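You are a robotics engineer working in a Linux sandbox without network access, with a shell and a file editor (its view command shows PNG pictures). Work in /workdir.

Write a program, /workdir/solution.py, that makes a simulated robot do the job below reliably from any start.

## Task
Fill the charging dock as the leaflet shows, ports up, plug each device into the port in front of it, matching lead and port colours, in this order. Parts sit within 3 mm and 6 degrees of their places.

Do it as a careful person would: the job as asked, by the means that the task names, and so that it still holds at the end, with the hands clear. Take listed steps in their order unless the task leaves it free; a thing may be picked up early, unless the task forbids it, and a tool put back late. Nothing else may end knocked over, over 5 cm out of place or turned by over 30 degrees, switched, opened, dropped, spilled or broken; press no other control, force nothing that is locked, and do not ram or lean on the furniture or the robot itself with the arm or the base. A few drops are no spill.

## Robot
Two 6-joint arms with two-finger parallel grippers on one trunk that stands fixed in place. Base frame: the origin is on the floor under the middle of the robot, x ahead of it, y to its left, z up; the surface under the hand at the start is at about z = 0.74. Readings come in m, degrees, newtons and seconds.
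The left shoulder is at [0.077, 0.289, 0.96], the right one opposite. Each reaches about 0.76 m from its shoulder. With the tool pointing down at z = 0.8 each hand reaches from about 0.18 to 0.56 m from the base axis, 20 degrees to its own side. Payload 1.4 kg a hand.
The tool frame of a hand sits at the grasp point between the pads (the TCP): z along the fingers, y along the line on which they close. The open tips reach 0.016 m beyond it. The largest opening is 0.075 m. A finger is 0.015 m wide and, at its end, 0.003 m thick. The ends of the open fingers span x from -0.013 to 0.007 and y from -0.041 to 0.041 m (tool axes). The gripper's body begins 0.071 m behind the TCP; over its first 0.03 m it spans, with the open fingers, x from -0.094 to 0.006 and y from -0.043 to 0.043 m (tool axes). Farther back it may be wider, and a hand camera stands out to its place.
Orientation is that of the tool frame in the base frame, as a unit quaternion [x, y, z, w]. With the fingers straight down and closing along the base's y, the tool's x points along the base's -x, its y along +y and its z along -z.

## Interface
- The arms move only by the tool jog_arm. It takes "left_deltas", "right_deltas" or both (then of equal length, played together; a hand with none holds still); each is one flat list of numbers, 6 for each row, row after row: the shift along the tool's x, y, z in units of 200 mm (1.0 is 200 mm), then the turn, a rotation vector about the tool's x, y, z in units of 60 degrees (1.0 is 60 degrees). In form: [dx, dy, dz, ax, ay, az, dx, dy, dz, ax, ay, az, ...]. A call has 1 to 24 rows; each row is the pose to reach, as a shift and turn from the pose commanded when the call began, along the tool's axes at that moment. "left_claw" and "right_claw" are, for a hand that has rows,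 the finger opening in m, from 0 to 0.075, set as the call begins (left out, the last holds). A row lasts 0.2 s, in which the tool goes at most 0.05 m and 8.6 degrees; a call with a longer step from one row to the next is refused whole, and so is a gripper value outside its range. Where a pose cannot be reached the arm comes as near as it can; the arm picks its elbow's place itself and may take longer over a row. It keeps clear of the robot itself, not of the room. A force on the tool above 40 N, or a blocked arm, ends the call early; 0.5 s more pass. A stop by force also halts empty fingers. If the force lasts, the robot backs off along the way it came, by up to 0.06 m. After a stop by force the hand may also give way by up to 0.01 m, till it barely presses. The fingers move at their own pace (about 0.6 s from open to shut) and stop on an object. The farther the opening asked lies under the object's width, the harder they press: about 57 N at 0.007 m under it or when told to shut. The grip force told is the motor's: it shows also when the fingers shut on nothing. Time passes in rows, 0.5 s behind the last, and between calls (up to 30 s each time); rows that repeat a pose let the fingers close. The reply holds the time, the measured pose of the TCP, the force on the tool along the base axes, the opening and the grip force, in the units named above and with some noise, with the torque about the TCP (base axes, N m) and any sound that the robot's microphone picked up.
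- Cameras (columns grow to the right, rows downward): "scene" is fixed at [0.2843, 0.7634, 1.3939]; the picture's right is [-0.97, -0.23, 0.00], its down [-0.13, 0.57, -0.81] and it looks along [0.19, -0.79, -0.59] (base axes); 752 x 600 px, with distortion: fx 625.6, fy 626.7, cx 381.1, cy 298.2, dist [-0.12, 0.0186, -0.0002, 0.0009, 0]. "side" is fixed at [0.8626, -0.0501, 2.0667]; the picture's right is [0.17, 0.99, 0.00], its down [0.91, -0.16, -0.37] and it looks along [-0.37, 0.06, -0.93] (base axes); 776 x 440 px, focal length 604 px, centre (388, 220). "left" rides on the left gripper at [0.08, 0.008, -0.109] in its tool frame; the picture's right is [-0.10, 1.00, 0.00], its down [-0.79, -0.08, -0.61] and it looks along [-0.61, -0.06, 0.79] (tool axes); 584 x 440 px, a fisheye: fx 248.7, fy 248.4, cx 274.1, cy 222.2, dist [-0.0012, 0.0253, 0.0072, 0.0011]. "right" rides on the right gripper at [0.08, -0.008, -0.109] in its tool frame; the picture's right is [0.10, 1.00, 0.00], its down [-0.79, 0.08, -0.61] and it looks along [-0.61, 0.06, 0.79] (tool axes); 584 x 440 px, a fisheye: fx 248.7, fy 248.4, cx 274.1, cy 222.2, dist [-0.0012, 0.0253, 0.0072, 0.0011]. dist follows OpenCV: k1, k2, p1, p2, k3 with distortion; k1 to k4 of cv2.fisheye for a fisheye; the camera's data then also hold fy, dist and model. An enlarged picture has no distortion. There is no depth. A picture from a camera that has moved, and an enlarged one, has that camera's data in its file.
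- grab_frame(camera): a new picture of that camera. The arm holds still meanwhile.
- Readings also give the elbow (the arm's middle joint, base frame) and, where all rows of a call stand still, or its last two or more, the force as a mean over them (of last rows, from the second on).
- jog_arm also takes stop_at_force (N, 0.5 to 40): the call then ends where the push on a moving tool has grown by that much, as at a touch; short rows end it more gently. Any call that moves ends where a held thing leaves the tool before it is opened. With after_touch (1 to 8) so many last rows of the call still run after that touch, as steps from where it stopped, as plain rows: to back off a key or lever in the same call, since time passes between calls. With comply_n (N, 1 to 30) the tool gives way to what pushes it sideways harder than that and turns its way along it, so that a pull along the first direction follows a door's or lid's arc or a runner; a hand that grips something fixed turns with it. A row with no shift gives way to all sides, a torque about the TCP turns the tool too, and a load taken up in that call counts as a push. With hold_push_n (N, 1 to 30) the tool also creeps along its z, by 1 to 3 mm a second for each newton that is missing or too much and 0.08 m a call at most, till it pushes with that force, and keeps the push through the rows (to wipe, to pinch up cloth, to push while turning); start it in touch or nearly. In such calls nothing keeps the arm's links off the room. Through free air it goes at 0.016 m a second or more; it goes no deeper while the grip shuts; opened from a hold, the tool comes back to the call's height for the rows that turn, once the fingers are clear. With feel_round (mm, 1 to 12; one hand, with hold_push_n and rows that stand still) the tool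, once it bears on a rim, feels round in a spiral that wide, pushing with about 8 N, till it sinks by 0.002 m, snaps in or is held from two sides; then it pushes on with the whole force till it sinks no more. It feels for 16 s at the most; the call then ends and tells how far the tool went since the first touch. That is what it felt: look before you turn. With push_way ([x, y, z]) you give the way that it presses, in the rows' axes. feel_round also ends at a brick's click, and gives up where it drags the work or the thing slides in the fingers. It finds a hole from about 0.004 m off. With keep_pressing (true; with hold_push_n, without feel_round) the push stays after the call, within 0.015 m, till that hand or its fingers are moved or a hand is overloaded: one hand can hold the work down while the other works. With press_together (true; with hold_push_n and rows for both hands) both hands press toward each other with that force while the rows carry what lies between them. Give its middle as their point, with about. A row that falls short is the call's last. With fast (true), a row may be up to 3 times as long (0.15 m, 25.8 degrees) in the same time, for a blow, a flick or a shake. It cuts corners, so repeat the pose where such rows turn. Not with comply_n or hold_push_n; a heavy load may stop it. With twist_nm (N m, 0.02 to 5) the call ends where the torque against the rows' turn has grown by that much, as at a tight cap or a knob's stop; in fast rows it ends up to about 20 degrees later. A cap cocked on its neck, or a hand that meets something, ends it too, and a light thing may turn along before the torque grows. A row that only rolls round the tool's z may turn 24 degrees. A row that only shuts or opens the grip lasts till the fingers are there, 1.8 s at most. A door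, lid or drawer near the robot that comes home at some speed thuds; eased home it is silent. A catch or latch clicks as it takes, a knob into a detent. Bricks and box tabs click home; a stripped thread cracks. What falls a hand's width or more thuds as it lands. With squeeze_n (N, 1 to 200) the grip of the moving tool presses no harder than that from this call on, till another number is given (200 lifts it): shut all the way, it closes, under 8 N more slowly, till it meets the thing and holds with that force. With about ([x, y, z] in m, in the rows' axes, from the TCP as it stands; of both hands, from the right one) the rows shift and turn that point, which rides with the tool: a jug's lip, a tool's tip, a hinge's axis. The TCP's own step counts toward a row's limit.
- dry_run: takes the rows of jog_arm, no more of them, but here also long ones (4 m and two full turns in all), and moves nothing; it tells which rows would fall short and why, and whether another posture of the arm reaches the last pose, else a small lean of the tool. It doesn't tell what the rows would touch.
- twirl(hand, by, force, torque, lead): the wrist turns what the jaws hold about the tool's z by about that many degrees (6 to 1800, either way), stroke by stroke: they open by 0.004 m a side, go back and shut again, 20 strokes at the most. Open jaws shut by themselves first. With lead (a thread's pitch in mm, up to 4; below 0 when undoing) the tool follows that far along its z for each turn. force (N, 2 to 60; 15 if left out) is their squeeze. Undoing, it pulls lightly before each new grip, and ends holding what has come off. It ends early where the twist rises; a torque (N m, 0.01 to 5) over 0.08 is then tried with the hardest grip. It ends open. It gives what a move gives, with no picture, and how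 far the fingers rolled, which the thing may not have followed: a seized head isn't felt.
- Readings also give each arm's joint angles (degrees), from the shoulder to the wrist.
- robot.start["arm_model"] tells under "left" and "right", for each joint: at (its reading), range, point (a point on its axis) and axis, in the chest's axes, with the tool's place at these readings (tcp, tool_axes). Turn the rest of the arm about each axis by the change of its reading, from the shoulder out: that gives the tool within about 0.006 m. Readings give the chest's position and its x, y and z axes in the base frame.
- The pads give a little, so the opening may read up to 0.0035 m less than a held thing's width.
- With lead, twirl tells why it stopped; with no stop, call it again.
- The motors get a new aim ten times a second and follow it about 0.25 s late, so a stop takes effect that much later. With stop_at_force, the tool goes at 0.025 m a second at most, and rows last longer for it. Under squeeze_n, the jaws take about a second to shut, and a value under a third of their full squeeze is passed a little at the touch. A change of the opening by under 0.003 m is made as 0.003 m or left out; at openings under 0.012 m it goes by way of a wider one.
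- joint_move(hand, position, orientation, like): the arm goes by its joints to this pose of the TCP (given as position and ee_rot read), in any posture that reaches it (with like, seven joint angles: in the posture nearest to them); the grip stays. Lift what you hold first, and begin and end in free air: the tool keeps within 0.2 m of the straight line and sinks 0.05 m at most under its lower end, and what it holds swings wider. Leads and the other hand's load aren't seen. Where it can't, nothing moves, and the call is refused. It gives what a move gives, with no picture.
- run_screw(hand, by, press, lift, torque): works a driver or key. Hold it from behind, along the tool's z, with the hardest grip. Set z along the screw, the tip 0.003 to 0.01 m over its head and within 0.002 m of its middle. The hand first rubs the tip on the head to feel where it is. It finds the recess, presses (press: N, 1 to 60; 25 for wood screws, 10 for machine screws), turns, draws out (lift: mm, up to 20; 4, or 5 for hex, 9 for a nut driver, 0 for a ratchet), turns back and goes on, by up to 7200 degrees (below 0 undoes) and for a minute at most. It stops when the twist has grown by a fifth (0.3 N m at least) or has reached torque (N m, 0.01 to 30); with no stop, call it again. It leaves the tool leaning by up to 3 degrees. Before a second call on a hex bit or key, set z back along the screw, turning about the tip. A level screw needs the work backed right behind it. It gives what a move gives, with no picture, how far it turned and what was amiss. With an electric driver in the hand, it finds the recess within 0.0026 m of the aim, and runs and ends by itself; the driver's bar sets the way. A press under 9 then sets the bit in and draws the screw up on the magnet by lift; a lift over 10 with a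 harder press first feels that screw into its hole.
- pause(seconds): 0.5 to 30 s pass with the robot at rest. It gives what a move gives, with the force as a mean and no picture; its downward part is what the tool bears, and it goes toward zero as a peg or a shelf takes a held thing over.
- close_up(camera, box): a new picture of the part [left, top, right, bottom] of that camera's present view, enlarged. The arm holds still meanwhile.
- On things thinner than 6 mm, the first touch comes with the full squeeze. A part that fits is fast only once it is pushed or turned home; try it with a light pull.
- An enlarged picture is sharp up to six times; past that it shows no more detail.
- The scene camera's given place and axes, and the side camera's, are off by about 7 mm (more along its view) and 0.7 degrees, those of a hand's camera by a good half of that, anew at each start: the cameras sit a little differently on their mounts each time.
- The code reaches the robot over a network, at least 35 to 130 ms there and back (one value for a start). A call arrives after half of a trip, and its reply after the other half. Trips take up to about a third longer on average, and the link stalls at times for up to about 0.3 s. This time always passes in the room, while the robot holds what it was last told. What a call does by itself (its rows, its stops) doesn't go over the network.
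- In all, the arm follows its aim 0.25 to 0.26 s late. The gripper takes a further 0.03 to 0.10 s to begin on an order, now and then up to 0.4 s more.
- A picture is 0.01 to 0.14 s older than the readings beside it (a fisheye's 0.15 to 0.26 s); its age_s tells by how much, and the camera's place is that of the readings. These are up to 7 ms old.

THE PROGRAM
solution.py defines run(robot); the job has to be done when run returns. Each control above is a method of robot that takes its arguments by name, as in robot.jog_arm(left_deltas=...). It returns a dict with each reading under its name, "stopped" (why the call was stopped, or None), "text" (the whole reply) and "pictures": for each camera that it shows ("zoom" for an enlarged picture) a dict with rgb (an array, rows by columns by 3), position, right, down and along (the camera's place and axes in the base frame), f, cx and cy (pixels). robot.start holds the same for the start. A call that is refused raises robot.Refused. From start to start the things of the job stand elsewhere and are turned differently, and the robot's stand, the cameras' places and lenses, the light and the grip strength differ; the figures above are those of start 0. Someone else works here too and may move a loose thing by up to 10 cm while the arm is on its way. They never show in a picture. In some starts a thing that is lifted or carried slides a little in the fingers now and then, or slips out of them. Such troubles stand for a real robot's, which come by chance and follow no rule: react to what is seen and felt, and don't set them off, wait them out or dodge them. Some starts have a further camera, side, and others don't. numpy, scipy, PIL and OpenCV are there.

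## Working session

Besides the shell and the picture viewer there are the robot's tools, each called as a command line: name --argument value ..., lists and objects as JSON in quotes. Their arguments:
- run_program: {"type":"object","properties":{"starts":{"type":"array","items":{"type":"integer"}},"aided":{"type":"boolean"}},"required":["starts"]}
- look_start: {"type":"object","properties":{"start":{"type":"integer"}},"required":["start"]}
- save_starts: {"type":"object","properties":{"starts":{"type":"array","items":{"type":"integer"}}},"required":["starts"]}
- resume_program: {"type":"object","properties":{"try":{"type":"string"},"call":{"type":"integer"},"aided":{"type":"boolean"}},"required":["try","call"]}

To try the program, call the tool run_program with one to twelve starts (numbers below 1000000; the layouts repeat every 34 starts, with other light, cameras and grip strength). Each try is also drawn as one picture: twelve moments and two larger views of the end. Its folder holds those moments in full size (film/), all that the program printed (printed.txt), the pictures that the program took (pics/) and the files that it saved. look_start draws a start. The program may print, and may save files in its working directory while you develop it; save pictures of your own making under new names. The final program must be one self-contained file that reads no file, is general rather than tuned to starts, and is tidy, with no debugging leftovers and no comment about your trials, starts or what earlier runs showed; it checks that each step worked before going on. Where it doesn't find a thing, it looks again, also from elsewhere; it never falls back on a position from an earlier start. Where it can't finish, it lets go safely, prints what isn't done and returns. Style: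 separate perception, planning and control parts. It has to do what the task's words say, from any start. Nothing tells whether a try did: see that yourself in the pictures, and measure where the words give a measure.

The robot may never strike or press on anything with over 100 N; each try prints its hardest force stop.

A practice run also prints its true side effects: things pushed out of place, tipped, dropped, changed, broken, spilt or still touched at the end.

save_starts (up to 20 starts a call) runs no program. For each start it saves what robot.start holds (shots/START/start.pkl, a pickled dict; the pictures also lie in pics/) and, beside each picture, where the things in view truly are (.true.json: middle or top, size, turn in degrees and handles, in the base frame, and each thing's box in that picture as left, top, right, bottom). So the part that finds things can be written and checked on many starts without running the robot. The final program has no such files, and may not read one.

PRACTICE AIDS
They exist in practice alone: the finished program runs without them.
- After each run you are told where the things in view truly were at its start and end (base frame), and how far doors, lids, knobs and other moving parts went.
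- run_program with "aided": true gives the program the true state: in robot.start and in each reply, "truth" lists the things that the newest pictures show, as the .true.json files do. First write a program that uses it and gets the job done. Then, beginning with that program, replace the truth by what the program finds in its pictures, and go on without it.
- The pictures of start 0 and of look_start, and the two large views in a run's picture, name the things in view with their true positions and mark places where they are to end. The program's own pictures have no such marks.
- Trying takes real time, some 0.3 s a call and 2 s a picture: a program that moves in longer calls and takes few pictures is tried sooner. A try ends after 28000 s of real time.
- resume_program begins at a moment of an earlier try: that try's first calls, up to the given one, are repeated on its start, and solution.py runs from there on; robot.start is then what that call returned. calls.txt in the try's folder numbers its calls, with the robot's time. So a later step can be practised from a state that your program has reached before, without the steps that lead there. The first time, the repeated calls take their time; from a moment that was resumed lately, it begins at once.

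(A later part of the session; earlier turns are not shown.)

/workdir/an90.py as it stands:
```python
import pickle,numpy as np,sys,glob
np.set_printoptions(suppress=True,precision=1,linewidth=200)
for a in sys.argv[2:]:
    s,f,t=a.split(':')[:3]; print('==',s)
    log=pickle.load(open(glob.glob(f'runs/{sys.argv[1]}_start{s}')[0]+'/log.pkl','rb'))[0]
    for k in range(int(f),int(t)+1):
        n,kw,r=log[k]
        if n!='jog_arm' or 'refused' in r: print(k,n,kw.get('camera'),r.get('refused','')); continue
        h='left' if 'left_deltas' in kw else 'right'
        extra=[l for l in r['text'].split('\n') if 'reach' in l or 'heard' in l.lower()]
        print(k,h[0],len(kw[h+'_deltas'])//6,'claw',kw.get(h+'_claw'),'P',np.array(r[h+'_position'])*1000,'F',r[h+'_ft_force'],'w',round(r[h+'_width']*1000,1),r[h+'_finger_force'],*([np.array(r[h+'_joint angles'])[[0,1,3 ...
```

run_program --starts '[106,107,108,109,110,111,112,113,114,115,116,117]'

```text
start 106: the program ran to its end; ended at 1453 s after 770 calls; force stops 0; side effects: none; picture: runs/055_start106/film.png
truly, at the start (base frame, m): dock divider middle [0.422, 0.312, 0.775], turned -85.0 degrees; dock divider middle [0.426, 0.276, 0.775], turned -85.0 degrees; dock divider middle [0.429, 0.24, 0.775], turned -85.0 degrees; dock divider middle [0.432, 0.205, 0.775], turned -85.0 degrees; dock divider middle [0.436, 0.169, 0.775], turned -85.0 degrees; small phone middle [0.439, 0.133, 0.807], turned -85.0 degrees; big battery pack middle [0.643, -0.023, 0.792], turned -135.0 degrees; slim battery pack middle [0.525, 0.055, 0.786], turned -127.0 degrees; pocket speaker middle [0.41, 0.05, 0.78], turned -70.0 degrees; short red lead middle [0.267, -0.299, 0.742]; wide red plug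 middle [0.277, -0.198, 0.744], turned -16.0 degrees; narrow red plug middle [0.313, -0.21, 0.744], turned -16.0 degrees; short white lead middle [0.659, -0.312, 0.742]; wide white plug middle [0.676, -0.212, 0.744], turned -21.0 degrees; narrow white plug middle [0.712, -0.226, 0.744], turned -21.0 degrees; short blue lead middle [0.573, -0.295, 0.743]
truly, at the end (base frame, m): dock divider middle [0.502, -0.044, 0.79], turned -90.0 degrees; dock divider middle [0.502, -0.1, 0.79], turned -90.0 degrees; dock divider middle [0.502, -0.155, 0.79], turned -90.0 degrees; dock divider middle [0.502, -0.212, 0.79], turned -90.0 degrees; dock divider middle [0.502, 0.012, 0.79], turned -90.0 degrees; small phone middle [0.44, 0.132, 0.807], turned -84.0 degrees; big battery pack middle [0.502, -0.072, 0.806], turned -91.0 degrees; slim battery pack middle [0.502, -0.128, 0.8], turned -90.0 degrees; pocket speaker middle [0.502, -0.185, 0.794], turned -90.0 degrees; short red lead middle [0.267, -0.299, 0.742]; wide red plug middle [0.277, -0.198, 0.744], turned -16.0 degrees; narrow red plug middle [0.313, -0.21, 0.744], turned -16.0 degrees; short white lead middle [0.659, -0.312, 0.742]; wide white plug middle [0.676, -0.212, 0.744], turned -21.0 degrees; narrow white plug middle [0.712, -0.226, 0.744], turned -21.0 degrees; short blue lead middle [0.573, -0.295, 0.743]
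 1.3 [393.95 432.05 740.03] [ 0. -0.  1.]
[770] Not in place: phone, big battery pack, wide red plug, narrow red plug, wide white plug, narrow white plug, wide blue plug, narrow blue plug, wide yellow plug, narrow yellow plug
[770] real 1997 cpu 415

start 107: the program ran to its end; ended at 2492 s after 1205 calls; force stops 0; side effects: none; picture: runs/055_start107/film.png
truly, at the start (base frame, m): dock divider middle [0.437, 0.194, 0.775], turned -77.0 degrees; dock divider middle [0.445, 0.159, 0.775], turned -77.0 degrees; dock divider middle [0.453, 0.124, 0.775], turned -77.0 degrees; dock divider middle [0.461, 0.089, 0.775], turned -77.0 degrees; dock divider middle [0.469, 0.054, 0.775], turned -77.0 degrees; small phone middle [0.477, 0.019, 0.807], turned -77.0 degrees; big battery pack middle [0.416, -0.106, 0.792], turned 87.0 degrees; slim battery pack middle [0.534, 0.279, 0.786], turned 81.0 degrees; pocket speaker middle [0.624, -0.057, 0.78], turned -84.0 degrees; short red lead middle [0.396, -0.502, 0.742]; wide red plug middle [0.406, -0.401, 0.744], turned -17.0 degrees; narrow red plug middle [0.442, -0.413, 0.744], turned -17.0 degrees; short white lead middle [0.687, -0.535, 0.742]; wide white plug middle [0.674, -0.434, 0.744], turned -3.0 degrees; narrow white plug middle [0.712, -0.438, 0.744], turned -4.0 degrees; short blue lead middle [0.462, -0.398, 0.744]
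truly, at the end (base frame, m): dock divider middle [0.552, -0.144, 0.79], turned -90.0 degrees; dock divider middle [0.552, -0.2, 0.79], turned -90.0 degrees; dock divider middle [0.552, -0.256, 0.79], turned -90.0 degrees; dock divider middle [0.552, -0.312, 0.79], turned -90.0 degrees; dock divider middle [0.552, -0.089, 0.79], turned -90.0 degrees; small phone middle [0.553, -0.116, 0.816], turned -90.0 degrees; big battery pack middle [0.551, -0.172, 0.806], turned 90.0 degrees; slim battery pack middle [0.551, -0.228, 0.8], turned -90.0 degrees; pocket speaker middle [0.551, -0.284, 0.794], turned -90.0 degrees; short red lead middle [0.55, -0.102, 0.866]; wide red plug middle [0.482, -0.116, 0.785], turned 89.0 degrees; narrow red plug middle [0.553, -0.116, 0.888], turned -88.0 degrees; short white lead middle [0.532, -0.135, 0.875]; wide white plug middle [0.482, -0.172, 0.785], turned 89.0 degrees; narrow white plug middle [0.552, -0.172, 0.868], turned 90.0 degrees; short blue lead middle [0.559, -0.234, 0.833]
6  0.41  0.4  -0.02 -0.13 -0.22 -0.32]
[1204]   lean 1204 1.0 [-0.24 -0.14 -0.14 -0.09  0.22  0.35  0.45 -0.07 -0.23 -0.21 -0.3 ]
[1204] LEAN [ 0.01 -1.86 -0.  ] True
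[1205] The dock is filled and every device is plugged in.
[1205] real 3575 cpu 539

start 108: the program ran to its end; ended at 2931 s after 1503 calls; force stops 0; side effects: none; picture: runs/055_start108/film.png
truly, at the start (base frame, m): dock divider middle [0.392, 0.164, 0.775], turned -82.0 degrees; dock divider middle [0.397, 0.129, 0.775], turned -82.0 degrees; dock divider middle [0.402, 0.093, 0.775], turned -82.0 degrees; dock divider middle [0.407, 0.057, 0.775], turned -82.0 degrees; dock divider middle [0.412, 0.022, 0.775], turned -82.0 degrees; small phone middle [0.417, -0.014, 0.807], turned -82.0 degrees; big battery pack middle [0.502, 0.075, 0.792], turned 157.0 degrees; slim battery pack middle [0.623, -0.28, 0.786], turned -106.0 degrees; pocket speaker middle [0.466, 0.233, 0.78], turned -13.0 degrees; short red lead middle [0.375, -0.553, 0.742]; wide red plug middle [0.384, -0.452, 0.744], turned -17.0 degrees; narrow red plug middle [0.42, -0.464, 0.744], turned -17.0 degrees; short white lead middle [0.658, -0.447, 0.742]; wide white plug middle [0.66, -0.345, 0.744], turned -12.0 degrees; narrow white plug middle [0.696, -0.354, 0.744], turned -12.0 degrees; short blue lead middle [0.556, -0.446, 0.742]
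truly, at the end (base frame, m): dock divider middle [0.502, -0.145, 0.79], turned -90.0 degrees; dock divider middle [0.502, -0.201, 0.79], turned -90.0 degrees; dock divider middle [0.502, -0.257, 0.79], turned -90.0 degrees; dock divider middle [0.502, -0.312, 0.79], turned -90.0 degrees; dock divider middle [0.502, -0.088, 0.79], turned -90.0 degrees; small phone middle [0.502, -0.116, 0.816], turned -90.0 degrees; big battery pack middle [0.502, -0.173, 0.806], turned 90.0 degrees; slim battery pack middle [0.502, -0.227, 0.8], turned -90.0 degrees; pocket speaker middle [0.503, -0.285, 0.794], turned 90.0 degrees; short red lead middle [0.512, -0.102, 0.861]; wide red plug middle [0.432, -0.116, 0.785], turned 90.0 degrees; narrow red plug middle [0.502, -0.116, 0.888], turned 90.0 degrees; short white lead middle [0.467, -0.163, 0.859]; wide white plug middle [0.432, -0.172, 0.785], turned -91.0 degrees; narrow white plug middle [0.502, -0.173, 0.868], turned 91.0 degrees; short blue lead middle [0.48, -0.198, 0.857]
  0.08  0.57  0.59  0.51  0.07 -0.09 -0.18 -0.27]
[1502]   lean 1502 1.0 [0.27 0.37 0.38 0.45 0.51 0.52 0.53 0.44 0.42 0.43 0.39]
[1502] LEAN [ 0.   -0.46  0.  ] True
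[1503] The dock is filled and every device is plugged in.
[1503] real 4099 cpu 561

start 109: the program ran to its end; ended at 2500 s after 1269 calls; force stops 0; side effects: none; picture: runs/055_start109/film.png
truly, at the start (base frame, m): dock divider middle [0.497, 0.225, 0.775], turned -97.0 degrees; dock divider middle [0.492, 0.189, 0.775], turned -97.0 degrees; dock divider middle [0.488, 0.153, 0.775], turned -97.0 degrees; dock divider middle [0.484, 0.118, 0.775], turned -97.0 degrees; dock divider middle [0.48, 0.082, 0.775], turned -97.0 degrees; small phone middle [0.475, 0.046, 0.807], turned -97.0 degrees; big battery pack middle [0.373, 0.024, 0.792], turned -21.0 degrees; slim battery pack middle [0.562, -0.051, 0.786], turned 163.0 degrees; pocket speaker middle [0.601, 0.253, 0.78], turned 21.0 degrees; short red lead middle [0.304, -0.393, 0.742]; wide red plug middle [0.303, -0.291, 0.744], turned -11.0 degrees; narrow red plug middle [0.34, -0.3, 0.744], turned -11.0 degrees; short white lead middle [0.688, -0.42, 0.742]; wide white plug middle [0.636, -0.333, 0.744], turned 20.0 degrees; narrow white plug middle [0.672, -0.321, 0.744], turned 20.0 degrees; short blue lead middle [0.495, -0.441, 0.742]
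truly, at the end (base frame, m): dock divider middle [0.502, -0.095, 0.79], turned -90.0 degrees; dock divider middle [0.502, -0.15, 0.79], turned -90.0 degrees; dock divider middle [0.502, -0.207, 0.79], turned -90.0 degrees; dock divider middle [0.502, -0.262, 0.79], turned -90.0 degrees; dock divider middle [0.502, -0.038, 0.79], turned -90.0 degrees; small phone middle [0.501, -0.066, 0.816], turned -91.0 degrees; big battery pack middle [0.502, -0.122, 0.806], turned -90.0 degrees; slim battery pack middle [0.502, -0.178, 0.8], turned 89.0 degrees; pocket speaker middle [0.502, -0.235, 0.794], turned -90.0 degrees; short red lead middle [0.445, -0.039, 0.856]; wide red plug middle [0.432, -0.066, 0.785], turned -91.0 degrees; narrow red plug middle [0.502, -0.066, 0.888], turned -91.0 degrees; short white lead middle [0.496, -0.13, 0.861]; wide white plug middle [0.432, -0.122, 0.785], turned -90.0 degrees; narrow white plug middle [0.502, -0.122, 0.868], turned 92.0 degrees; short blue lead middle [0.46, -0.147, 0.859]
 0.07  0.21  0.6   0.34 -0.02 -0.15 -0.27 -0.37]
[1268]   lean 1268 -1.0 [0.22 0.29 0.29 0.36 0.46 0.46 0.43 0.36 0.35 0.36 0.35]
[1268] LEAN [-0.   -0.46  0.  ] True
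[1269] The dock is filled and every device is plugged in.
[1269] real 3700 cpu 496

start 110: the program ran to its end; ended at 5078 s after 3015 calls; force stops 0; side effects: none; picture: runs/055_start110/film.png
truly, at the start (base frame, m): dock divider middle [0.531, 0.228, 0.775], turned -114.0 degrees; dock divider middle [0.516, 0.195, 0.775], turned -114.0 degrees; dock divider middle [0.502, 0.162, 0.775], turned -114.0 degrees; dock divider middle [0.487, 0.129, 0.775], turned -114.0 degrees; dock divider middle [0.472, 0.096, 0.775], turned -114.0 degrees; small phone middle [0.458, 0.063, 0.807], turned -114.0 degrees; big battery pack middle [0.582, -0.141, 0.792], turned -171.0 degrees; slim battery pack middle [0.373, 0.344, 0.786], turned 105.0 degrees; pocket speaker middle [0.632, -0.07, 0.78], turned -100.0 degrees; short red lead middle [0.336, -0.458, 0.742]; wide red plug middle [0.38, -0.366, 0.744], turned -37.0 degrees; narrow red plug middle [0.41, -0.39, 0.744], turned -37.0 degrees; short white lead middle [0.728, -0.398, 0.742]; wide white plug middle [0.679, -0.309, 0.744], turned 18.0 degrees; narrow white plug middle [0.715, -0.298, 0.744], turned 18.0 degrees; short blue lead middle [0.635, -0.354, 0.742]
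truly, at the end (base frame, m): dock divider middle [0.502, -0.038, 0.79], turned -90.0 degrees; dock divider middle [0.498, -0.262, 0.797], turned -90.0 degrees; dock divider middle [0.502, -0.207, 0.79], turned -90.0 degrees; dock divider middle [0.502, -0.149, 0.79], turned -90.0 degrees; dock divider middle [0.502, -0.093, 0.79], turned -90.0 degrees; small phone middle [0.502, -0.066, 0.816], turned -90.0 degrees; big battery pack middle [0.502, -0.122, 0.806], turned -90.0 degrees; slim battery pack middle [0.501, -0.179, 0.8], turned -90.0 degrees; pocket speaker middle [0.502, -0.233, 0.794], turned 90.0 degrees; short red lead middle [0.468, -0.037, 0.857]; wide red plug middle [0.432, -0.066, 0.785], turned -90.0 degrees; narrow red plug middle [0.502, -0.066, 0.888], turned 91.0 degrees; short white lead middle [0.481, -0.107, 0.845]; wide white plug middle [0.432, -0.122, 0.785], turned -89.0 degrees; narrow white plug middle [0.502, -0.123, 0.868], turned 88.0 degrees; short blue lead middle [0.499, -0.161, 0.841]
          ~~~~~~~~~~~~~~~~~~~^^^^^^^^^^^^^^^^^^^^^^^^^^^
  File "solution.py", line 3396, in call
    if _tm.time()-_T0>_LIMIT: raise KeyboardInterrupt
                              ^^^^^^^^^^^^^^^^^^^^^^^
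KeyboardInterrupt
[3015] real 6600 cpu 1747

start 111: the program ran to its end; ended at 2471 s after 1246 calls; force stops 0; side effects: none; picture: runs/055_start111/film.png
truly, at the start (base frame, m): dock divider middle [0.444, 0.305, 0.775], turned -94.0 degrees; dock divider middle [0.441, 0.269, 0.775], turned -94.0 degrees; dock divider middle [0.439, 0.233, 0.775], turned -94.0 degrees; dock divider middle [0.436, 0.197, 0.775], turned -94.0 degrees; dock divider middle [0.434, 0.161, 0.775], turned -94.0 degrees; small phone middle [0.432, 0.126, 0.807], turned -94.0 degrees; big battery pack middle [0.574, 0.265, 0.792], turned -112.0 degrees; slim battery pack middle [0.331, 0.037, 0.786], turned 127.0 degrees; pocket speaker middle [0.535, 0.108, 0.78], turned 46.0 degrees; short red lead middle [0.347, -0.316, 0.746]; wide red plug middle [0.339, -0.215, 0.744], turned -7.0 degrees; narrow red plug middle [0.377, -0.221, 0.744], turned -7.0 degrees; short white lead middle [0.618, -0.381, 0.743]; wide white plug middle [0.63, -0.28, 0.744], turned -15.0 degrees; narrow white plug middle [0.666, -0.292, 0.744], turned -18.0 degrees; short blue lead middle [0.348, -0.376, 0.742]
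truly, at the end (base frame, m): dock divider middle [0.502, -0.101, 0.79], turned -90.0 degrees; dock divider middle [0.502, -0.044, 0.79], turned -90.0 degrees; dock divider middle [0.502, -0.212, 0.79], turned -90.0 degrees; dock divider middle [0.502, -0.156, 0.79], turned -90.0 degrees; dock divider middle [0.502, 0.012, 0.79], turned -90.0 degrees; small phone middle [0.501, -0.018, 0.816], turned -90.0 degrees; big battery pack middle [0.501, -0.072, 0.806], turned -90.0 degrees; slim battery pack middle [0.502, -0.128, 0.8], turned 90.0 degrees; pocket speaker middle [0.502, -0.184, 0.794], turned 90.0 degrees; short red lead middle [0.457, -0.02, 0.873]; wide red plug middle [0.432, -0.016, 0.785], turned -90.0 degrees; narrow red plug middle [0.501, -0.019, 0.888], turned 91.0 degrees; short white lead middle [0.455, -0.048, 0.87]; wide white plug middle [0.432, -0.072, 0.785], turned -91.0 degrees; narrow white plug middle [0.501, -0.072, 0.868], turned 93.0 degrees; short blue lead middle [0.471, -0.089, 0.834]
4  0.17  0.4   0.43  0.27  0.28  0.07]
[1245]   lean 1245 2.0 [-0.65 -0.36 -0.34 -0.39 -0.34 -0.09  0.37  0.38 -0.07 -0.17 -0.21]
[1245] LEAN [-0.05 -3.72 -0.  ] True
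[1246] The dock is filled and every device is plugged in.
[1246] real 3664 cpu 445

start 112: the program ran to its end; ended at 2252 s after 1147 calls; force stops 0; side effects: none; picture: runs/055_start112/film.png
truly, at the start (base frame, m): dock divider middle [0.511, 0.38, 0.775], turned -98.0 degrees; dock divider middle [0.506, 0.345, 0.775], turned -98.0 degrees; dock divider middle [0.5, 0.309, 0.775], turned -98.0 degrees; dock divider middle [0.495, 0.273, 0.775], turned -98.0 degrees; dock divider middle [0.49, 0.238, 0.775], turned -98.0 degrees; small phone middle [0.484, 0.202, 0.807], turned -98.0 degrees; big battery pack middle [0.58, 0.096, 0.792], turned 123.0 degrees; slim battery pack middle [0.601, 0.17, 0.786], turned 72.0 degrees; pocket speaker middle [0.347, 0.188, 0.78], turned 51.0 degrees; short red lead middle [0.384, -0.28, 0.743]; wide red plug middle [0.316, -0.205, 0.744], turned 32.0 degrees; narrow red plug middle [0.349, -0.187, 0.744], turned 28.0 degrees; short white lead middle [0.691, -0.265, 0.742]; wide white plug middle [0.672, -0.165, 0.744], turned 0.0 degrees; narrow white plug middle [0.71, -0.167, 0.744], turned 0.0 degrees; short blue lead middle [0.422, -0.295, 0.743]
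truly, at the end (base frame, m): dock divider middle [0.502, -0.112, 0.79], turned -90.0 degrees; dock divider middle [0.502, -0.056, 0.79], turned -90.0 degrees; dock divider middle [0.502, 0.0, 0.79], turned -90.0 degrees; dock divider middle [0.502, 0.057, 0.79], turned -90.0 degrees; dock divider middle [0.502, 0.112, 0.79], turned -90.0 degrees; small phone middle [0.502, 0.086, 0.816], turned -90.0 degrees; big battery pack middle [0.503, 0.028, 0.806], turned 90.0 degrees; slim battery pack middle [0.502, -0.028, 0.8], turned 91.0 degrees; pocket speaker middle [0.502, -0.084, 0.794], turned 90.0 degrees; short red lead middle [0.514, 0.094, 0.86]; wide red plug middle [0.432, 0.084, 0.785], turned 90.0 degrees; narrow red plug middle [0.502, 0.09, 0.888], turned 90.0 degrees; short white lead middle [0.475, 0.042, 0.863]; wide white plug middle [0.432, 0.028, 0.785], turned 90.0 degrees; narrow white plug middle [0.503, 0.027, 0.868], turned -91.0 degrees; short blue lead middle [0.472, 0.013, 0.871]
 0.33  0.09 -0.02 -0.18 -0.31 -0.38]
[1146]   lean 1146 -2.25 [-0.1  -0.02  0.52  0.53 -0.06 -0.12 -0.24 -0.32 -0.43 -0.53 -0.5 ]
[1146] LEAN [ 0.02  3.72 -0.  ] True
[1147] The dock is filled and every device is plugged in.
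[1147] real 3144 cpu 446

start 113: the program ran to its end; ended at 1996 s after 1021 calls; force stops 0; side effects: none; picture: runs/055_start113/film.png
truly, at the start (base frame, m): dock divider middle [0.406, 0.357, 0.775], turned -102.0 degrees; dock divider middle [0.398, 0.322, 0.775], turned -102.0 degrees; dock divider middle [0.39, 0.287, 0.775], turned -102.0 degrees; dock divider middle [0.382, 0.252, 0.775], turned -102.0 degrees; dock divider middle [0.375, 0.217, 0.775], turned -102.0 degrees; small phone middle [0.367, 0.181, 0.807], turned -102.0 degrees; big battery pack middle [0.614, 0.264, 0.792], turned 106.0 degrees; slim battery pack middle [0.639, -0.03, 0.786], turned -139.0 degrees; pocket speaker middle [0.566, 0.139, 0.78], turned 164.0 degrees; short red lead middle [0.445, -0.317, 0.744]; wide red plug middle [0.385, -0.238, 0.744], turned 28.0 degrees; narrow red plug middle [0.416, -0.221, 0.744], turned 25.0 degrees; short white lead middle [0.605, -0.213, 0.742]; wide white plug middle [0.587, -0.113, 0.744], turned 0.0 degrees; narrow white plug middle [0.625, -0.115, 0.744], turned 0.0 degrees; short blue lead middle [0.479, -0.298, 0.742]
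truly, at the end (base frame, m): dock divider middle [0.502, -0.113, 0.79], turned -90.0 degrees; dock divider middle [0.502, -0.057, 0.79], turned -90.0 degrees; dock divider middle [0.502, -0.001, 0.79], turned -90.0 degrees; dock divider middle [0.502, 0.056, 0.79], turned -90.0 degrees; dock divider middle [0.502, 0.112, 0.79], turned -90.0 degrees; small phone middle [0.501, 0.084, 0.816], turned -90.0 degrees; big battery pack middle [0.502, 0.029, 0.806], turned 90.0 degrees; slim battery pack middle [0.501, -0.028, 0.8], turned -90.0 degrees; pocket speaker middle [0.502, -0.085, 0.794], turned 90.0 degrees; short red lead middle [0.499, 0.112, 0.87]; wide red plug middle [0.432, 0.084, 0.785], turned 90.0 degrees; narrow red plug middle [0.501, 0.085, 0.888], turned 90.0 degrees; short white lead middle [0.457, 0.062, 0.867]; wide white plug middle [0.432, 0.028, 0.785], turned 90.0 degrees; narrow white plug middle [0.502, 0.029, 0.868], turned 89.0 degrees; short blue lead middle [0.479, 0.009, 0.875]
 0.47  0.43  0.27  0.21  0.17 -0.05]
[1020]   lean 1018 -0.25 [-0.12  0.07  0.12  0.21  0.54  0.58  0.42  0.24  0.06 -0.06 -0.11]
[1020] LEAN [ 0.   -0.46  0.  ] True
[1021] The dock is filled and every device is plugged in.
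[1021] real 2934 cpu 329

start 114: the program ran to its end; ended at 5272 s after 3494 calls; force stops 0; side effects: none; picture: runs/055_start114/film.png
truly, at the start (base frame, m): dock divider middle [0.446, 0.276, 0.775], turned -63.0 degrees; dock divider middle [0.462, 0.244, 0.775], turned -63.0 degrees; dock divider middle [0.479, 0.213, 0.775], turned -63.0 degrees; dock divider middle [0.495, 0.181, 0.775], turned -63.0 degrees; dock divider middle [0.512, 0.149, 0.775], turned -63.0 degrees; small phone middle [0.529, 0.117, 0.807], turned -63.0 degrees; big battery pack middle [0.395, -0.125, 0.792], turned 173.0 degrees; slim battery pack middle [0.426, -0.006, 0.786], turned -95.0 degrees; pocket speaker middle [0.654, 0.097, 0.78], turned -177.0 degrees; short red lead middle [0.304, -0.351, 0.742]; wide red plug middle [0.33, -0.253, 0.744], turned -25.0 degrees; narrow red plug middle [0.363, -0.27, 0.744], turned -25.0 degrees; short white lead middle [0.665, -0.399, 0.742]; wide white plug middle [0.712, -0.309, 0.744], turned -39.0 degrees; narrow white plug middle [0.741, -0.334, 0.744], turned -39.0 degrees; short blue lead middle [0.611, -0.324, 0.743]
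truly, at the end (base frame, m): dock divider middle [0.552, -0.1, 0.79], turned 90.0 degrees; dock divider middle [0.552, -0.156, 0.79], turned -90.0 degrees; dock divider middle [0.552, 0.012, 0.79], turned -90.0 degrees; dock divider middle [0.552, -0.213, 0.79], turned -90.0 degrees; dock divider middle [0.552, -0.044, 0.79], turned -90.0 degrees; small phone middle [0.551, -0.016, 0.816], turned -90.0 degrees; big battery pack middle [0.551, -0.073, 0.806], turned 90.0 degrees; slim battery pack middle [0.551, -0.129, 0.8], turned -90.0 degrees; pocket speaker middle [0.552, -0.184, 0.794], turned 90.0 degrees; short red lead middle [0.559, 0.005, 0.863]; wide red plug middle [0.482, -0.016, 0.785], turned 90.0 degrees; narrow red plug middle [0.552, -0.016, 0.888], turned 91.0 degrees; short white lead middle [0.527, -0.033, 0.878]; wide white plug middle [0.482, -0.072, 0.785], turned 90.0 degrees; narrow white plug middle [0.552, -0.073, 0.868], turned 90.0 degrees; short blue lead middle [0.324, -0.186, 0.743]
ot.jog_arm(**{f"{self.name}_deltas": deltas}, **options)
  File "solution.py", line 3396, in call
    if _tm.time()-_T0>_LIMIT: raise KeyboardInterrupt
                              ^^^^^^^^^^^^^^^^^^^^^^^
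KeyboardInterrupt
[3494] real 6601 cpu 1058

start 115: the program ran to its end; ended at 2917 s after 1422 calls; force stops 0; side effects: none; picture: runs/055_start115/film.png
truly, at the start (base frame, m): dock divider middle [0.515, 0.268, 0.775], turned -91.0 degrees; dock divider middle [0.515, 0.232, 0.775], turned -91.0 degrees; dock divider middle [0.514, 0.197, 0.775], turned -91.0 degrees; dock divider middle [0.514, 0.161, 0.775], turned -91.0 degrees; dock divider middle [0.513, 0.125, 0.775], turned -91.0 degrees; small phone middle [0.513, 0.089, 0.807], turned -91.0 degrees; big battery pack middle [0.477, 0.364, 0.792], turned -121.0 degrees; slim battery pack middle [0.354, -0.12, 0.786], turned 102.0 degrees; pocket speaker middle [0.26, 0.069, 0.78], turned 74.0 degrees; short red lead middle [0.343, -0.421, 0.742]; wide red plug middle [0.325, -0.322, 0.744], turned 0.0 degrees; narrow red plug middle [0.363, -0.323, 0.744], turned 0.0 degrees; short white lead middle [0.719, -0.303, 0.742]; wide white plug middle [0.712, -0.202, 0.744], turned -7.0 degrees; narrow white plug middle [0.75, -0.207, 0.744], turned -7.0 degrees; short blue lead middle [0.387, -0.351, 0.742]
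truly, at the end (base frame, m): dock divider middle [0.502, -0.212, 0.79], turned -89.0 degrees; dock divider middle [0.502, -0.156, 0.79], turned -90.0 degrees; dock divider middle [0.502, -0.1, 0.79], turned -89.0 degrees; dock divider middle [0.502, -0.044, 0.79], turned -90.0 degrees; dock divider middle [0.502, 0.012, 0.79], turned -90.0 degrees; small phone middle [0.502, -0.016, 0.816], turned -89.0 degrees; big battery pack middle [0.502, -0.072, 0.806], turned -90.0 degrees; slim battery pack middle [0.502, -0.128, 0.8], turned 89.0 degrees; pocket speaker middle [0.502, -0.184, 0.794], turned -91.0 degrees; short red lead middle [0.511, -0.002, 0.858]; wide red plug middle [0.432, -0.017, 0.785], turned -90.0 degrees; narrow red plug middle [0.502, -0.017, 0.888], turned 90.0 degrees; short white lead middle [0.446, -0.04, 0.845]; wide white plug middle [0.432, -0.072, 0.785], turned -92.0 degrees; narrow white plug middle [0.502, -0.072, 0.868], turned 90.0 degrees; short blue lead middle [0.437, -0.131, 0.832]
.0 [0. 0. 0. 0. 0. 0. 0. 0. 0. 0. 0.]
[1421]   lean 1419 0.25 [-0.31  0.01  0.05  0.18  0.39  0.59  0.58  0.2   0.01 -0.08 -0.24]
[1421] LEAN [-0.   -0.46 -0.  ] True
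[1422] The dock is filled and every device is plugged in.
[1422] real 4109 cpu 640

start 116: the program ran to its end; ended at 2785 s after 1324 calls; force stops 0; side effects: none; picture: runs/055_start116/film.png
truly, at the start (base frame, m): dock divider middle [0.44, 0.305, 0.775], turned -91.0 degrees; dock divider middle [0.44, 0.269, 0.775], turned -91.0 degrees; dock divider middle [0.439, 0.233, 0.775], turned -91.0 degrees; dock divider middle [0.439, 0.197, 0.775], turned -91.0 degrees; dock divider middle [0.438, 0.161, 0.775], turned -91.0 degrees; small phone middle [0.438, 0.125, 0.807], turned -91.0 degrees; big battery pack middle [0.606, 0.289, 0.792], turned -174.0 degrees; slim battery pack middle [0.661, -0.145, 0.786], turned -87.0 degrees; pocket speaker middle [0.291, 0.147, 0.78], turned -112.0 degrees; short red lead middle [0.369, -0.289, 0.745]; wide red plug middle [0.31, -0.208, 0.744], turned 25.0 degrees; narrow red plug middle [0.345, -0.193, 0.744], turned 25.0 degrees; short white lead middle [0.719, -0.409, 0.742]; wide white plug middle [0.683, -0.314, 0.744], turned 11.0 degrees; narrow white plug middle [0.72, -0.309, 0.744], turned 10.0 degrees; short blue lead middle [0.386, -0.39, 0.742]
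truly, at the end (base frame, m): dock divider middle [0.502, -0.044, 0.79], turned -91.0 degrees; dock divider middle [0.502, -0.1, 0.79], turned -90.0 degrees; dock divider middle [0.502, -0.156, 0.79], turned -90.0 degrees; dock divider middle [0.502, -0.211, 0.79], turned -90.0 degrees; dock divider middle [0.502, 0.013, 0.79], turned -90.0 degrees; small phone middle [0.502, -0.015, 0.816], turned -90.0 degrees; big battery pack middle [0.501, -0.072, 0.806], turned 90.0 degrees; slim battery pack middle [0.501, -0.128, 0.8], turned -90.0 degrees; pocket speaker middle [0.502, -0.183, 0.794], turned 90.0 degrees; short red lead middle [0.513, -0.041, 0.868]; wide red plug middle [0.432, -0.016, 0.785], turned 88.0 degrees; narrow red plug middle [0.502, -0.015, 0.888], turned 89.0 degrees; short white lead middle [0.469, -0.035, 0.827]; wide white plug middle [0.432, -0.072, 0.785], turned -91.0 degrees; narrow white plug middle [0.502, -0.072, 0.868], turned -91.0 degrees; short blue lead middle [0.462, -0.082, 0.847]
0.19  0.59  0.32  0.06 -0.12 -0.24 -0.46 -0.61]
[1323]   lean 1323 -0.25 [0.48 0.44 0.46 0.51 0.51 0.54 0.45 0.39 0.37 0.28 0.26]
[1323] LEAN [-0.02  0.93 -0.  ] True
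[1324] The dock is filled and every device is plugged in.
[1324] real 4063 cpu 517

start 117: the program ran to its end; ended at 2727 s after 1397 calls; force stops 0; side effects: none; picture: runs/055_start117/film.png
truly, at the start (base frame, m): dock divider middle [0.569, 0.278, 0.775], turned -95.0 degrees; dock divider middle [0.566, 0.242, 0.775], turned -95.0 degrees; dock divider middle [0.563, 0.206, 0.775], turned -95.0 degrees; dock divider middle [0.56, 0.17, 0.775], turned -95.0 degrees; dock divider middle [0.557, 0.134, 0.775], turned -95.0 degrees; small phone middle [0.554, 0.098, 0.807], turned -95.0 degrees; big battery pack middle [0.37, -0.039, 0.792], turned -90.0 degrees; slim battery pack middle [0.429, -0.164, 0.786], turned 70.0 degrees; pocket speaker middle [0.577, 0.357, 0.78], turned 170.0 degrees; short red lead middle [0.43, -0.401, 0.742]; wide red plug middle [0.424, -0.299, 0.744], turned -8.0 degrees; narrow red plug middle [0.461, -0.306, 0.744], turned -8.0 degrees; short white lead middle [0.701, -0.465, 0.742]; wide white plug middle [0.667, -0.369, 0.744], turned 9.0 degrees; narrow white plug middle [0.704, -0.364, 0.744], turned 9.0 degrees; short blue lead middle [0.385, -0.315, 0.742]
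truly, at the end (base frame, m): dock divider middle [0.552, -0.213, 0.79], turned -90.0 degrees; dock divider middle [0.552, -0.045, 0.79], turned -90.0 degrees; dock divider middle [0.552, -0.1, 0.79], turned -90.0 degrees; dock divider middle [0.552, -0.156, 0.79], turned -90.0 degrees; dock divider middle [0.552, 0.012, 0.79], turned -90.0 degrees; small phone middle [0.552, -0.016, 0.816], turned -89.0 degrees; big battery pack middle [0.552, -0.072, 0.806], turned -90.0 degrees; slim battery pack middle [0.552, -0.128, 0.8], turned 90.0 degrees; pocket speaker middle [0.551, -0.184, 0.794], turned -90.0 degrees; short red lead middle [0.549, 0.0, 0.865]; wide red plug middle [0.482, -0.016, 0.785], turned 89.0 degrees; narrow red plug middle [0.552, -0.016, 0.888], turned -88.0 degrees; short white lead middle [0.505, -0.033, 0.859]; wide white plug middle [0.482, -0.072, 0.785], turned 90.0 degrees; narrow white plug middle [0.552, -0.072, 0.868], turned 93.0 degrees; short blue lead middle [0.526, -0.087, 0.863]
    0.31  0.56  0.53  0.38  0.1  -0.08 -0.22]
[1395]   lean 1395 -0.25 [-0.29 -0.14 -0.13  0.02  0.22  0.5   0.35 -0.13 -0.21 -0.33 -0.41]
[1395] LEAN [0. 0. 0.] True
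[1397] The dock is filled and every device is plugged in.
[1397] real 3830 cpu 442
```

```bash
cd /workdir; grep -c SETBACK runs/055_start*/out.txt | tr '\n' ' '; echo; grep -E "SETBACK|PICK|PUT|ASIDE|ROOM|EARLY" runs/055_start106/out.txt | cut -c1-130 | tail -50
```

```text
runs/055_start106/out.txt:11 runs/055_start107/out.txt:1 runs/055_start108/out.txt:1 runs/055_start109/out.txt:2 runs/055_start110/out.txt:12 runs/055_start111/out.txt:1 runs/055_start112/out.txt:3 runs/055_start113/out.txt:0 runs/055_start114/out.txt:11 runs/055_start115/out.txt:3 runs/055_start116/out.txt:1 runs/055_start117/out.txt:1 
[67] PICK divider 7.2 right [  5.22 -53.     0.  ] 0.016
[75] PUT 0.3 True [ 494.31 -247.56  760.  ]
[93] PICK divider 8.0 left [  5.22 -53.     0.  ] 0.016
[101] PUT 1.1 True [ 494.51 -191.56  760.  ]
[130] PICK divider 6.8 left [  5.22 -40.     0.  ] 0.016
[138] PUT 0.7 True [ 494.72 -135.56  760.  ]
[170] PICK divider 6.1 left [  5.22 -30.     0.  ] 0.016
[179] PUT 0.5 True [494.92 -79.57 760.  ]
[208] PICK divider 14.5 left [-84.78 -40.     0.  ] 0.016
[217] PUT 5.4 False [422.29 204.93 745.  ]
[237] PICK divider 5.7 left [  5.2  -19.82  -1.11] 0.016
[244] PUT 0.6 True [495.13 -23.57 760.  ]
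[269] PICK speaker 6.3 right [ 20.32 -20.    -0.01] 0.016
[280] PUT 1.0 True [ 494.41 -219.56  754.  ]
[297] PICK slim battery pack 11.1 right [ 53.31 -30.04  -0.07] 0.016
[304] PUT 1.4 True [ 494.62 -163.56  754.  ]
[352] PICK big battery pack 7.0 left [-45.65 -53.03   0.  ] 0.016
[362] PUT 0.3 True [ 494.82 -107.57  754.  ]
[753] SETBACK the big battery pack does not go in
[754] PUT 3.2 True [ 494.82 -107.57  754.  ]
[754] SETBACK no free way for the arm
[755] ASIDE big battery pack 1.2 [477.91 432.07 740.04] [ 0. -0.  1.]
[755] PUT 6.0 False [ 310. -100.  740.]
[755] SETBACK no free way for the arm
[756] ASIDE big battery pack 1.2 [478.02 432.12 740.04] [-0. -0.  1.]
[756] PUT 6.1 False [310.  12. 740.]
[756] SETBACK no free way for the arm
[757] ASIDE big battery pack 1.3 [309.88 -43.98 740.04] [ 0. -0.  1.]
[757] PUT 6.1 False [282.  68. 740.]
[757] SETBACK no free way for the arm
[758] ASIDE big battery pack 1.3 [477.96 432.11 740.04] [ 0. -0.  1.]
[758] PUT 6.2 False [282. 124. 740.]
[758] SETBACK no free way for the arm
[759] ASIDE big battery pack 1.3 [ 309.89 -100.04  740.04] [0. 0. 1.]
[759] PUT 7.7 False [ 310. -100.  740.]
[759] SETBACK no free way for the arm
[760] ASIDE big battery pack 1.3 [477.93 431.91 740.04] [0. 0. 1.]
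[760] PUT 8.7 False [310. 180. 740.]
[760] SETBACK no free way for the arm
[761] ASIDE big battery pack 1.3 [393.88 432.02 740.04] [ 0. -0.  1.]
[761] PUT 9.0 False [ 310. -100.  740.]
[761] SETBACK no free way for the arm
[762] ASIDE big battery pack 1.3 [449.88 432.02 740.04] [ 0. -0.  1.]
[762] PUT 9.1 False [310.  12. 740.]
[762] SETBACK no free way for the arm
[763] ASIDE big battery pack 1.3 [393.93 431.91 740.04] [0. 0. 1.]
[763] PUT 9.1 False [282.  68. 740.]
[763] SETBACK no free way for the arm
[764] ASIDE big battery pack 1.3 [337.95 403.95 740.03] [0. 0. 1.]
[764] ASIDE big battery pack 1.3 [393.95 432.05 740.03] [ 0. -0.  1.]
```

```bash
cd /workdir && awk -F'[][]' '$2>=340 && $2<=440' runs/055_start106/out.txt | grep -v "home " | cut -c1-140; awk -F'[][]' '$2>=735' runs/055_start106/out.txt | grep -vE "SETBACK|PUT|ASIDE" | cut -c1-140; python3 an90.py 055 106:748:770:j | cut -c1-200
```

```text
[340]   tap [ 0.45 -0.78] [-0.91 -1.01 -1.62 -0.57  0.26 -0.25] [ 4.1 -0.7  6.6]
[347]   tap [0.9 0. ] [-0.23  1.48 -5.4   0.05  0.19 -0.13] [-5.6 -0.9 -1.4]
[348]   down [ 0.47  2.41 -0.46 -0.41  0.91 -0.28] [5.1 0.  6. ]
[352]    anchor 0.96 223 [ 1.05 -2.33  0.24 -0.01 -0.02 -0.24]
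[352]   measure slim battery pack 0.81 70 0.91 [ 0.11 -0.01 -0.62  0.12  0.15 -0.22]
[352] PICK big battery pack 7.0 left [-45.65 -53.03   0.  ] 0.016
[358]   measure big battery pack 0.76 91 1.0 [-0.55  1.95  1.09  0.32 -0.25  0.16]
[361]   gripped 25.8 26.000000000000004 [-5.1  2.7 -0.3]
[362] PUT 0.3 True [ 494.82 -107.57  754.  ]
[366]    anchor 0.48 56 [ 0.22  0.01  1.01 -0.03 -0.13  0.13]
[367]    anchor 0.79 272 [ 0.1   0.19  0.22 -0.01  0.05 -0.03]
[367]   gauge big battery pack 2 0.81 125 1.0 [ 1.05  0.82 -4.97 -0.1   0.24  2.49]
[367]   align [ 2.26  2.53  9.46 -0.16  0.08  2.57]
[369]    anchor 0.49 57 [-0.03 -0.39  1.19 -0.01 -0.15  0.1 ]
[370]    anchor 0.79 269 [ 0.16  0.29  0.29 -0.    0.06 -0.03]
[370]   gauge big battery pack 2 0.71 110 1.0 [ 0.61 -0.05  0.06 -0.07 -0.44  0.07]
[370]   align [ 1.5   1.34 14.2   0.02 -0.63  0.38]
[375]    anchor 0.47 60 [-1.   -1.77  0.3   0.02 -0.21  0.03]
[376]    anchor 0.79 286 [ 0.2   0.42  0.37  0.    0.08 -0.05]
[376]   gauge big battery pack 2 0.76 117 1.0 [ 0.44  0.03  0.02  0.08  0.07 -0.04]
[379]   tap [0. 0.] [ 1.73  1.1  -1.    0.23 -0.53  0.4 ] [-2.9  1.6  4.3]
[386]   tap [-0.9  0. ] [ 2.76  1.54 -1.27  0.58 -0.79  0.71] [-1.  -2.   5.5]
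[393]   tap [0.45 0.78] [ 2.91  1.75 -0.6   0.07 -0.93  0.46] [ 0.3 -2.4  5. ]
[402]   tap [ 0.45 -0.78] [ 2.64  1.41 -1.11  0.59 -0.54  0.46] [-6.6  5.3  3.4]
[411]   tap [0.9 0. ] [ 3.01  1.87 -1.02  0.42 -0.94  0.51] [-0.9 -1.9  4.9]
[418]   tap [-0.45  0.78] [ 2.18  0.86 -0.87  0.02 -0.68  0.56] [-5.1  5.5  0.9]
[426]   tap [-0.45 -0.78] [ 2.73  1.3  -1.51  0.33 -0.53  0.71] [ 0.5 -3.7  4.6]
[428]    anchor 0.47 61 [ 0.18 -0.15  0.97 -0.04 -0.18  0.15]
[429]    anchor 0.78 271 [ 0.15  0.32  0.3  -0.    0.07 -0.04]
[429]   gauge big battery pack 2 0.55 81 1.0 [-1.32  0.17  0.35  0.17  0.31 -0.04]
[429]   align [-1.88  0.35  9.68  0.2   0.38  0.19]
[434]    anchor 0.49 58 [ 0.42  0.29  1.57 -0.1  -0.17  0.17]
[435]    anchor 0.78 283 [ 0.21  0.43  0.41  0.    0.08 -0.05]
[435]   gauge big battery pack 2 0.76 106 1.0 [-0.78  0.02 -0.83 -0.21  0.5   0.25]
[438]   tap [0. 0.] [ 1.67  1.78 -1.22  0.19  0.02  0.36] [-5.5  2.8  4.2]
[735]   home [ 0.22 -1.44  1.89 -0.06  0.14  0.06] [-3.2  2.9 -2. ]
[736]   tap [0. 0.] [ 2.33 -2.37 -0.71 -0.39 -0.36  0.16] [-2.4  1.2  3.3]
[738]   home [-0.4  -0.62  6.65  0.24  0.24 -0.04] [-3.1  3.  -1.7]
[739]   home [ 0.59 -0.68  5.78  0.09  0.14  0.01] [-0.9  1.8 -1.6]
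[740]   home [0.21 0.03 3.48 0.13 0.14 0.17] [ 1.1 -2.  -1.5]
[741]   home [-0.38 -0.15  1.58  0.09  0.14  0.01] [ 1.  -2.2 -1.5]
[742]   home [-0.07  0.05  1.48  0.09  0.14  0.01] [-0.2  0.7 -2. ]
[743]   tap [-2.1  0. ] [-0.83 -0.6  -1.76 -0.08 -0.21  0.32] [-3.4  3.2  1.8]
[745]   home [ 0.04 -0.06  8.44 -0.12  0.14  0.16] [ 0.   0.1 -0.6]
[746]   home [-0.44  0.25  5.93 -0.12  0.14  0.16] [-0.1 -0.7 -0.9]
[747]   home [ 0.28  0.06  3.94 -0.06  0.14  0.06] [-2.7  1.7 -1.6]
[748]   home [-0.02 -0.34  3.73 -0.12  0.14  0.16] [ 1.5 -2.1  2.2]
[749]   home [ 0.08 -0.23  3.43 -0.11  0.14  0.16] [-4.1  3.2  1.8]
[750]   tap [1.05 1.82] [ 3.69  0.93 -6.18 -0.45 -0.36  0.77] [-0.8 -0.4 -0.3]
[751]   down [ 4.14  1.43  3.52  0.18 -1.64  0.76] [-4.2 -2.  10.2]
[770] Not in place: phone, big battery pack, wide red plug, narrow red plug, wide white plug, narrow white plug, wide blue plug, narrow blue
[770] real 1997 cpu 415
== 106
748 l 2 claw None P [501.3 -67.2 882. ] F [1.5, -2.1, 2.2] w 25.1 53.2 [ 47.3  43.8  78.4  14.2 124.5  31.2] 
749 l 2 claw None P [501.4 -67.1 881.7] F [-4.1, 3.2, 1.8] w 25.1 52.6 [ 47.3  43.9  78.4  14.2 124.5  31.2] 
750 l 8 claw None P [503.  -67.3 872. ] F [-0.8, -0.4, -0.3] w 25.1 52.8 [ 47.3  44.9  79.1  12.3 125.   31.7] 
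751 l 11 claw None P [501.1 -68.1 859.5] F [-4.2, -2.0, 10.2] w 25.1 52.6 [ 47.9  45.7  81.6   8.1 126.5  31. ] 
752 l 2 claw None P [502.2 -68.4 861.4] F [-6.0, 3.7, 3.2] w 25.1 53.3 [ 47.7  46.   80.1  10.  125.9  31.2] 
753 l 9 claw None P [498.9 -68.7 894.8] F [0.6, 0.0, -3.6] w 25.1 52.7 [ 47.7  43.   76.9  16.8 125.   31.5] 
754 l 4 claw 0.0 P [498.9 -68.7 894.8] F [1.3, 0.8, -3.2] w 25.1 53.5 [ 47.7  43.   76.9  16.8 125.   31.5] 
755 l 4 claw 0.0 P [498.9 -68.7 894.8] F [0.1, -0.1, -3.9] w 25.1 53.0 [ 47.7  43.   76.9  16.8 125.   31.5] 
756 l 4 claw 0.0 P [498.9 -68.7 894.9] F [-0.1, 0.0, -3.2] w 25.1 53.2 [ 47.7  43.   76.9  16.8 125.   31.5] 
757 l 4 claw 0.0 P [498.9 -68.7 894.9] F [-0.2, 1.0, -3.5] w 25.1 52.9 [ 47.7  43.   76.9  16.8 125.   31.5] 
758 l 4 claw 0.0 P [499.  -68.7 894.9] F [1.0, 0.5, -4.5] w 25.1 53.1 [ 47.7  43.   76.9  16.8 125.   31.5] 
759 l 4 claw 0.0 P [499.  -68.8 894.9] F [0.5, 0.0, -4.1] w 25.1 53.3 [ 47.7  43.   76.9  16.8 125.   31.5] 
760 l 4 claw 0.0 P [499.  -68.8 895. ] F [0.5, -0.5, -2.9] w 25.1 52.7 [ 47.7  43.   76.9  16.8 125.   31.5] 
761 l 4 claw 0.0 P [499.  -68.8 895. ] F [0.5, -0.2, -2.5] w 25.1 53.0 [ 47.7  43.   76.9  16.8 125.   31.5] 
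762 l 4 claw 0.0 P [499.  -68.8 895. ] F [0.2, -0.8, -3.6] w 25.1 53.1 [ 47.7  43.   76.9  16.8 125.   31.5] 
763 l 4 claw 0.0 P [499.  -68.8 895.1] F [-0.7, -0.7, -4.0] w 25.1 53.1 [ 47.7  43.   76.9  16.8 125.   31.5] 
764 l 4 claw 0.0 P [499.  -68.8 895.1] F [0.7, -0.2, -2.6] w 25.1 53.0 [ 47.7  43.   76.9  16.8 125.   31.5] 
765 l 17 claw None P [502.1 -68.4 861.8] F [-2.8, 2.6, 0.2] w 25.1 53.3 [ 47.8  46.   80.   10.1 126.2  31.2] stopped in row 10 (left hand): the force on the tool changed by as muc
766 l 4 claw 0.033 P [501.7 -69.  862.1] F [-0.7, 0.3, -0.1] w 33.1 0.0 [ 47.9  46.   80.   10.1 126.3  31.2] 
767 l 6 claw None P [474.3 -69.8 880.6] F [2.8, -2.9, -0.1] w 33.1 0.1 [ 50.2  40.6  84.8  12.  127.3  33.5] 
768 l 13 claw None P [477.8 395.  932.1] F [-0.9, -0.8, -1.4] w 33.1 0.0 [ -7.6  24.3  87.1  46.5 104.1   2.7] 
769 l 12 claw None P [251.6 552.  987.7] F [1.1, 2.2, 1.9] w 33.1 0.1 [-51.7  11.9  88.7  72.   86.6 -20.9] 
770 l 2 claw None P [249.6 549.6 991.3] F [1.0, 1.1, -1.1] w 33.1 0.1 [-51.9  11.4  88.6  72.8  86.2 -21. ] 
```

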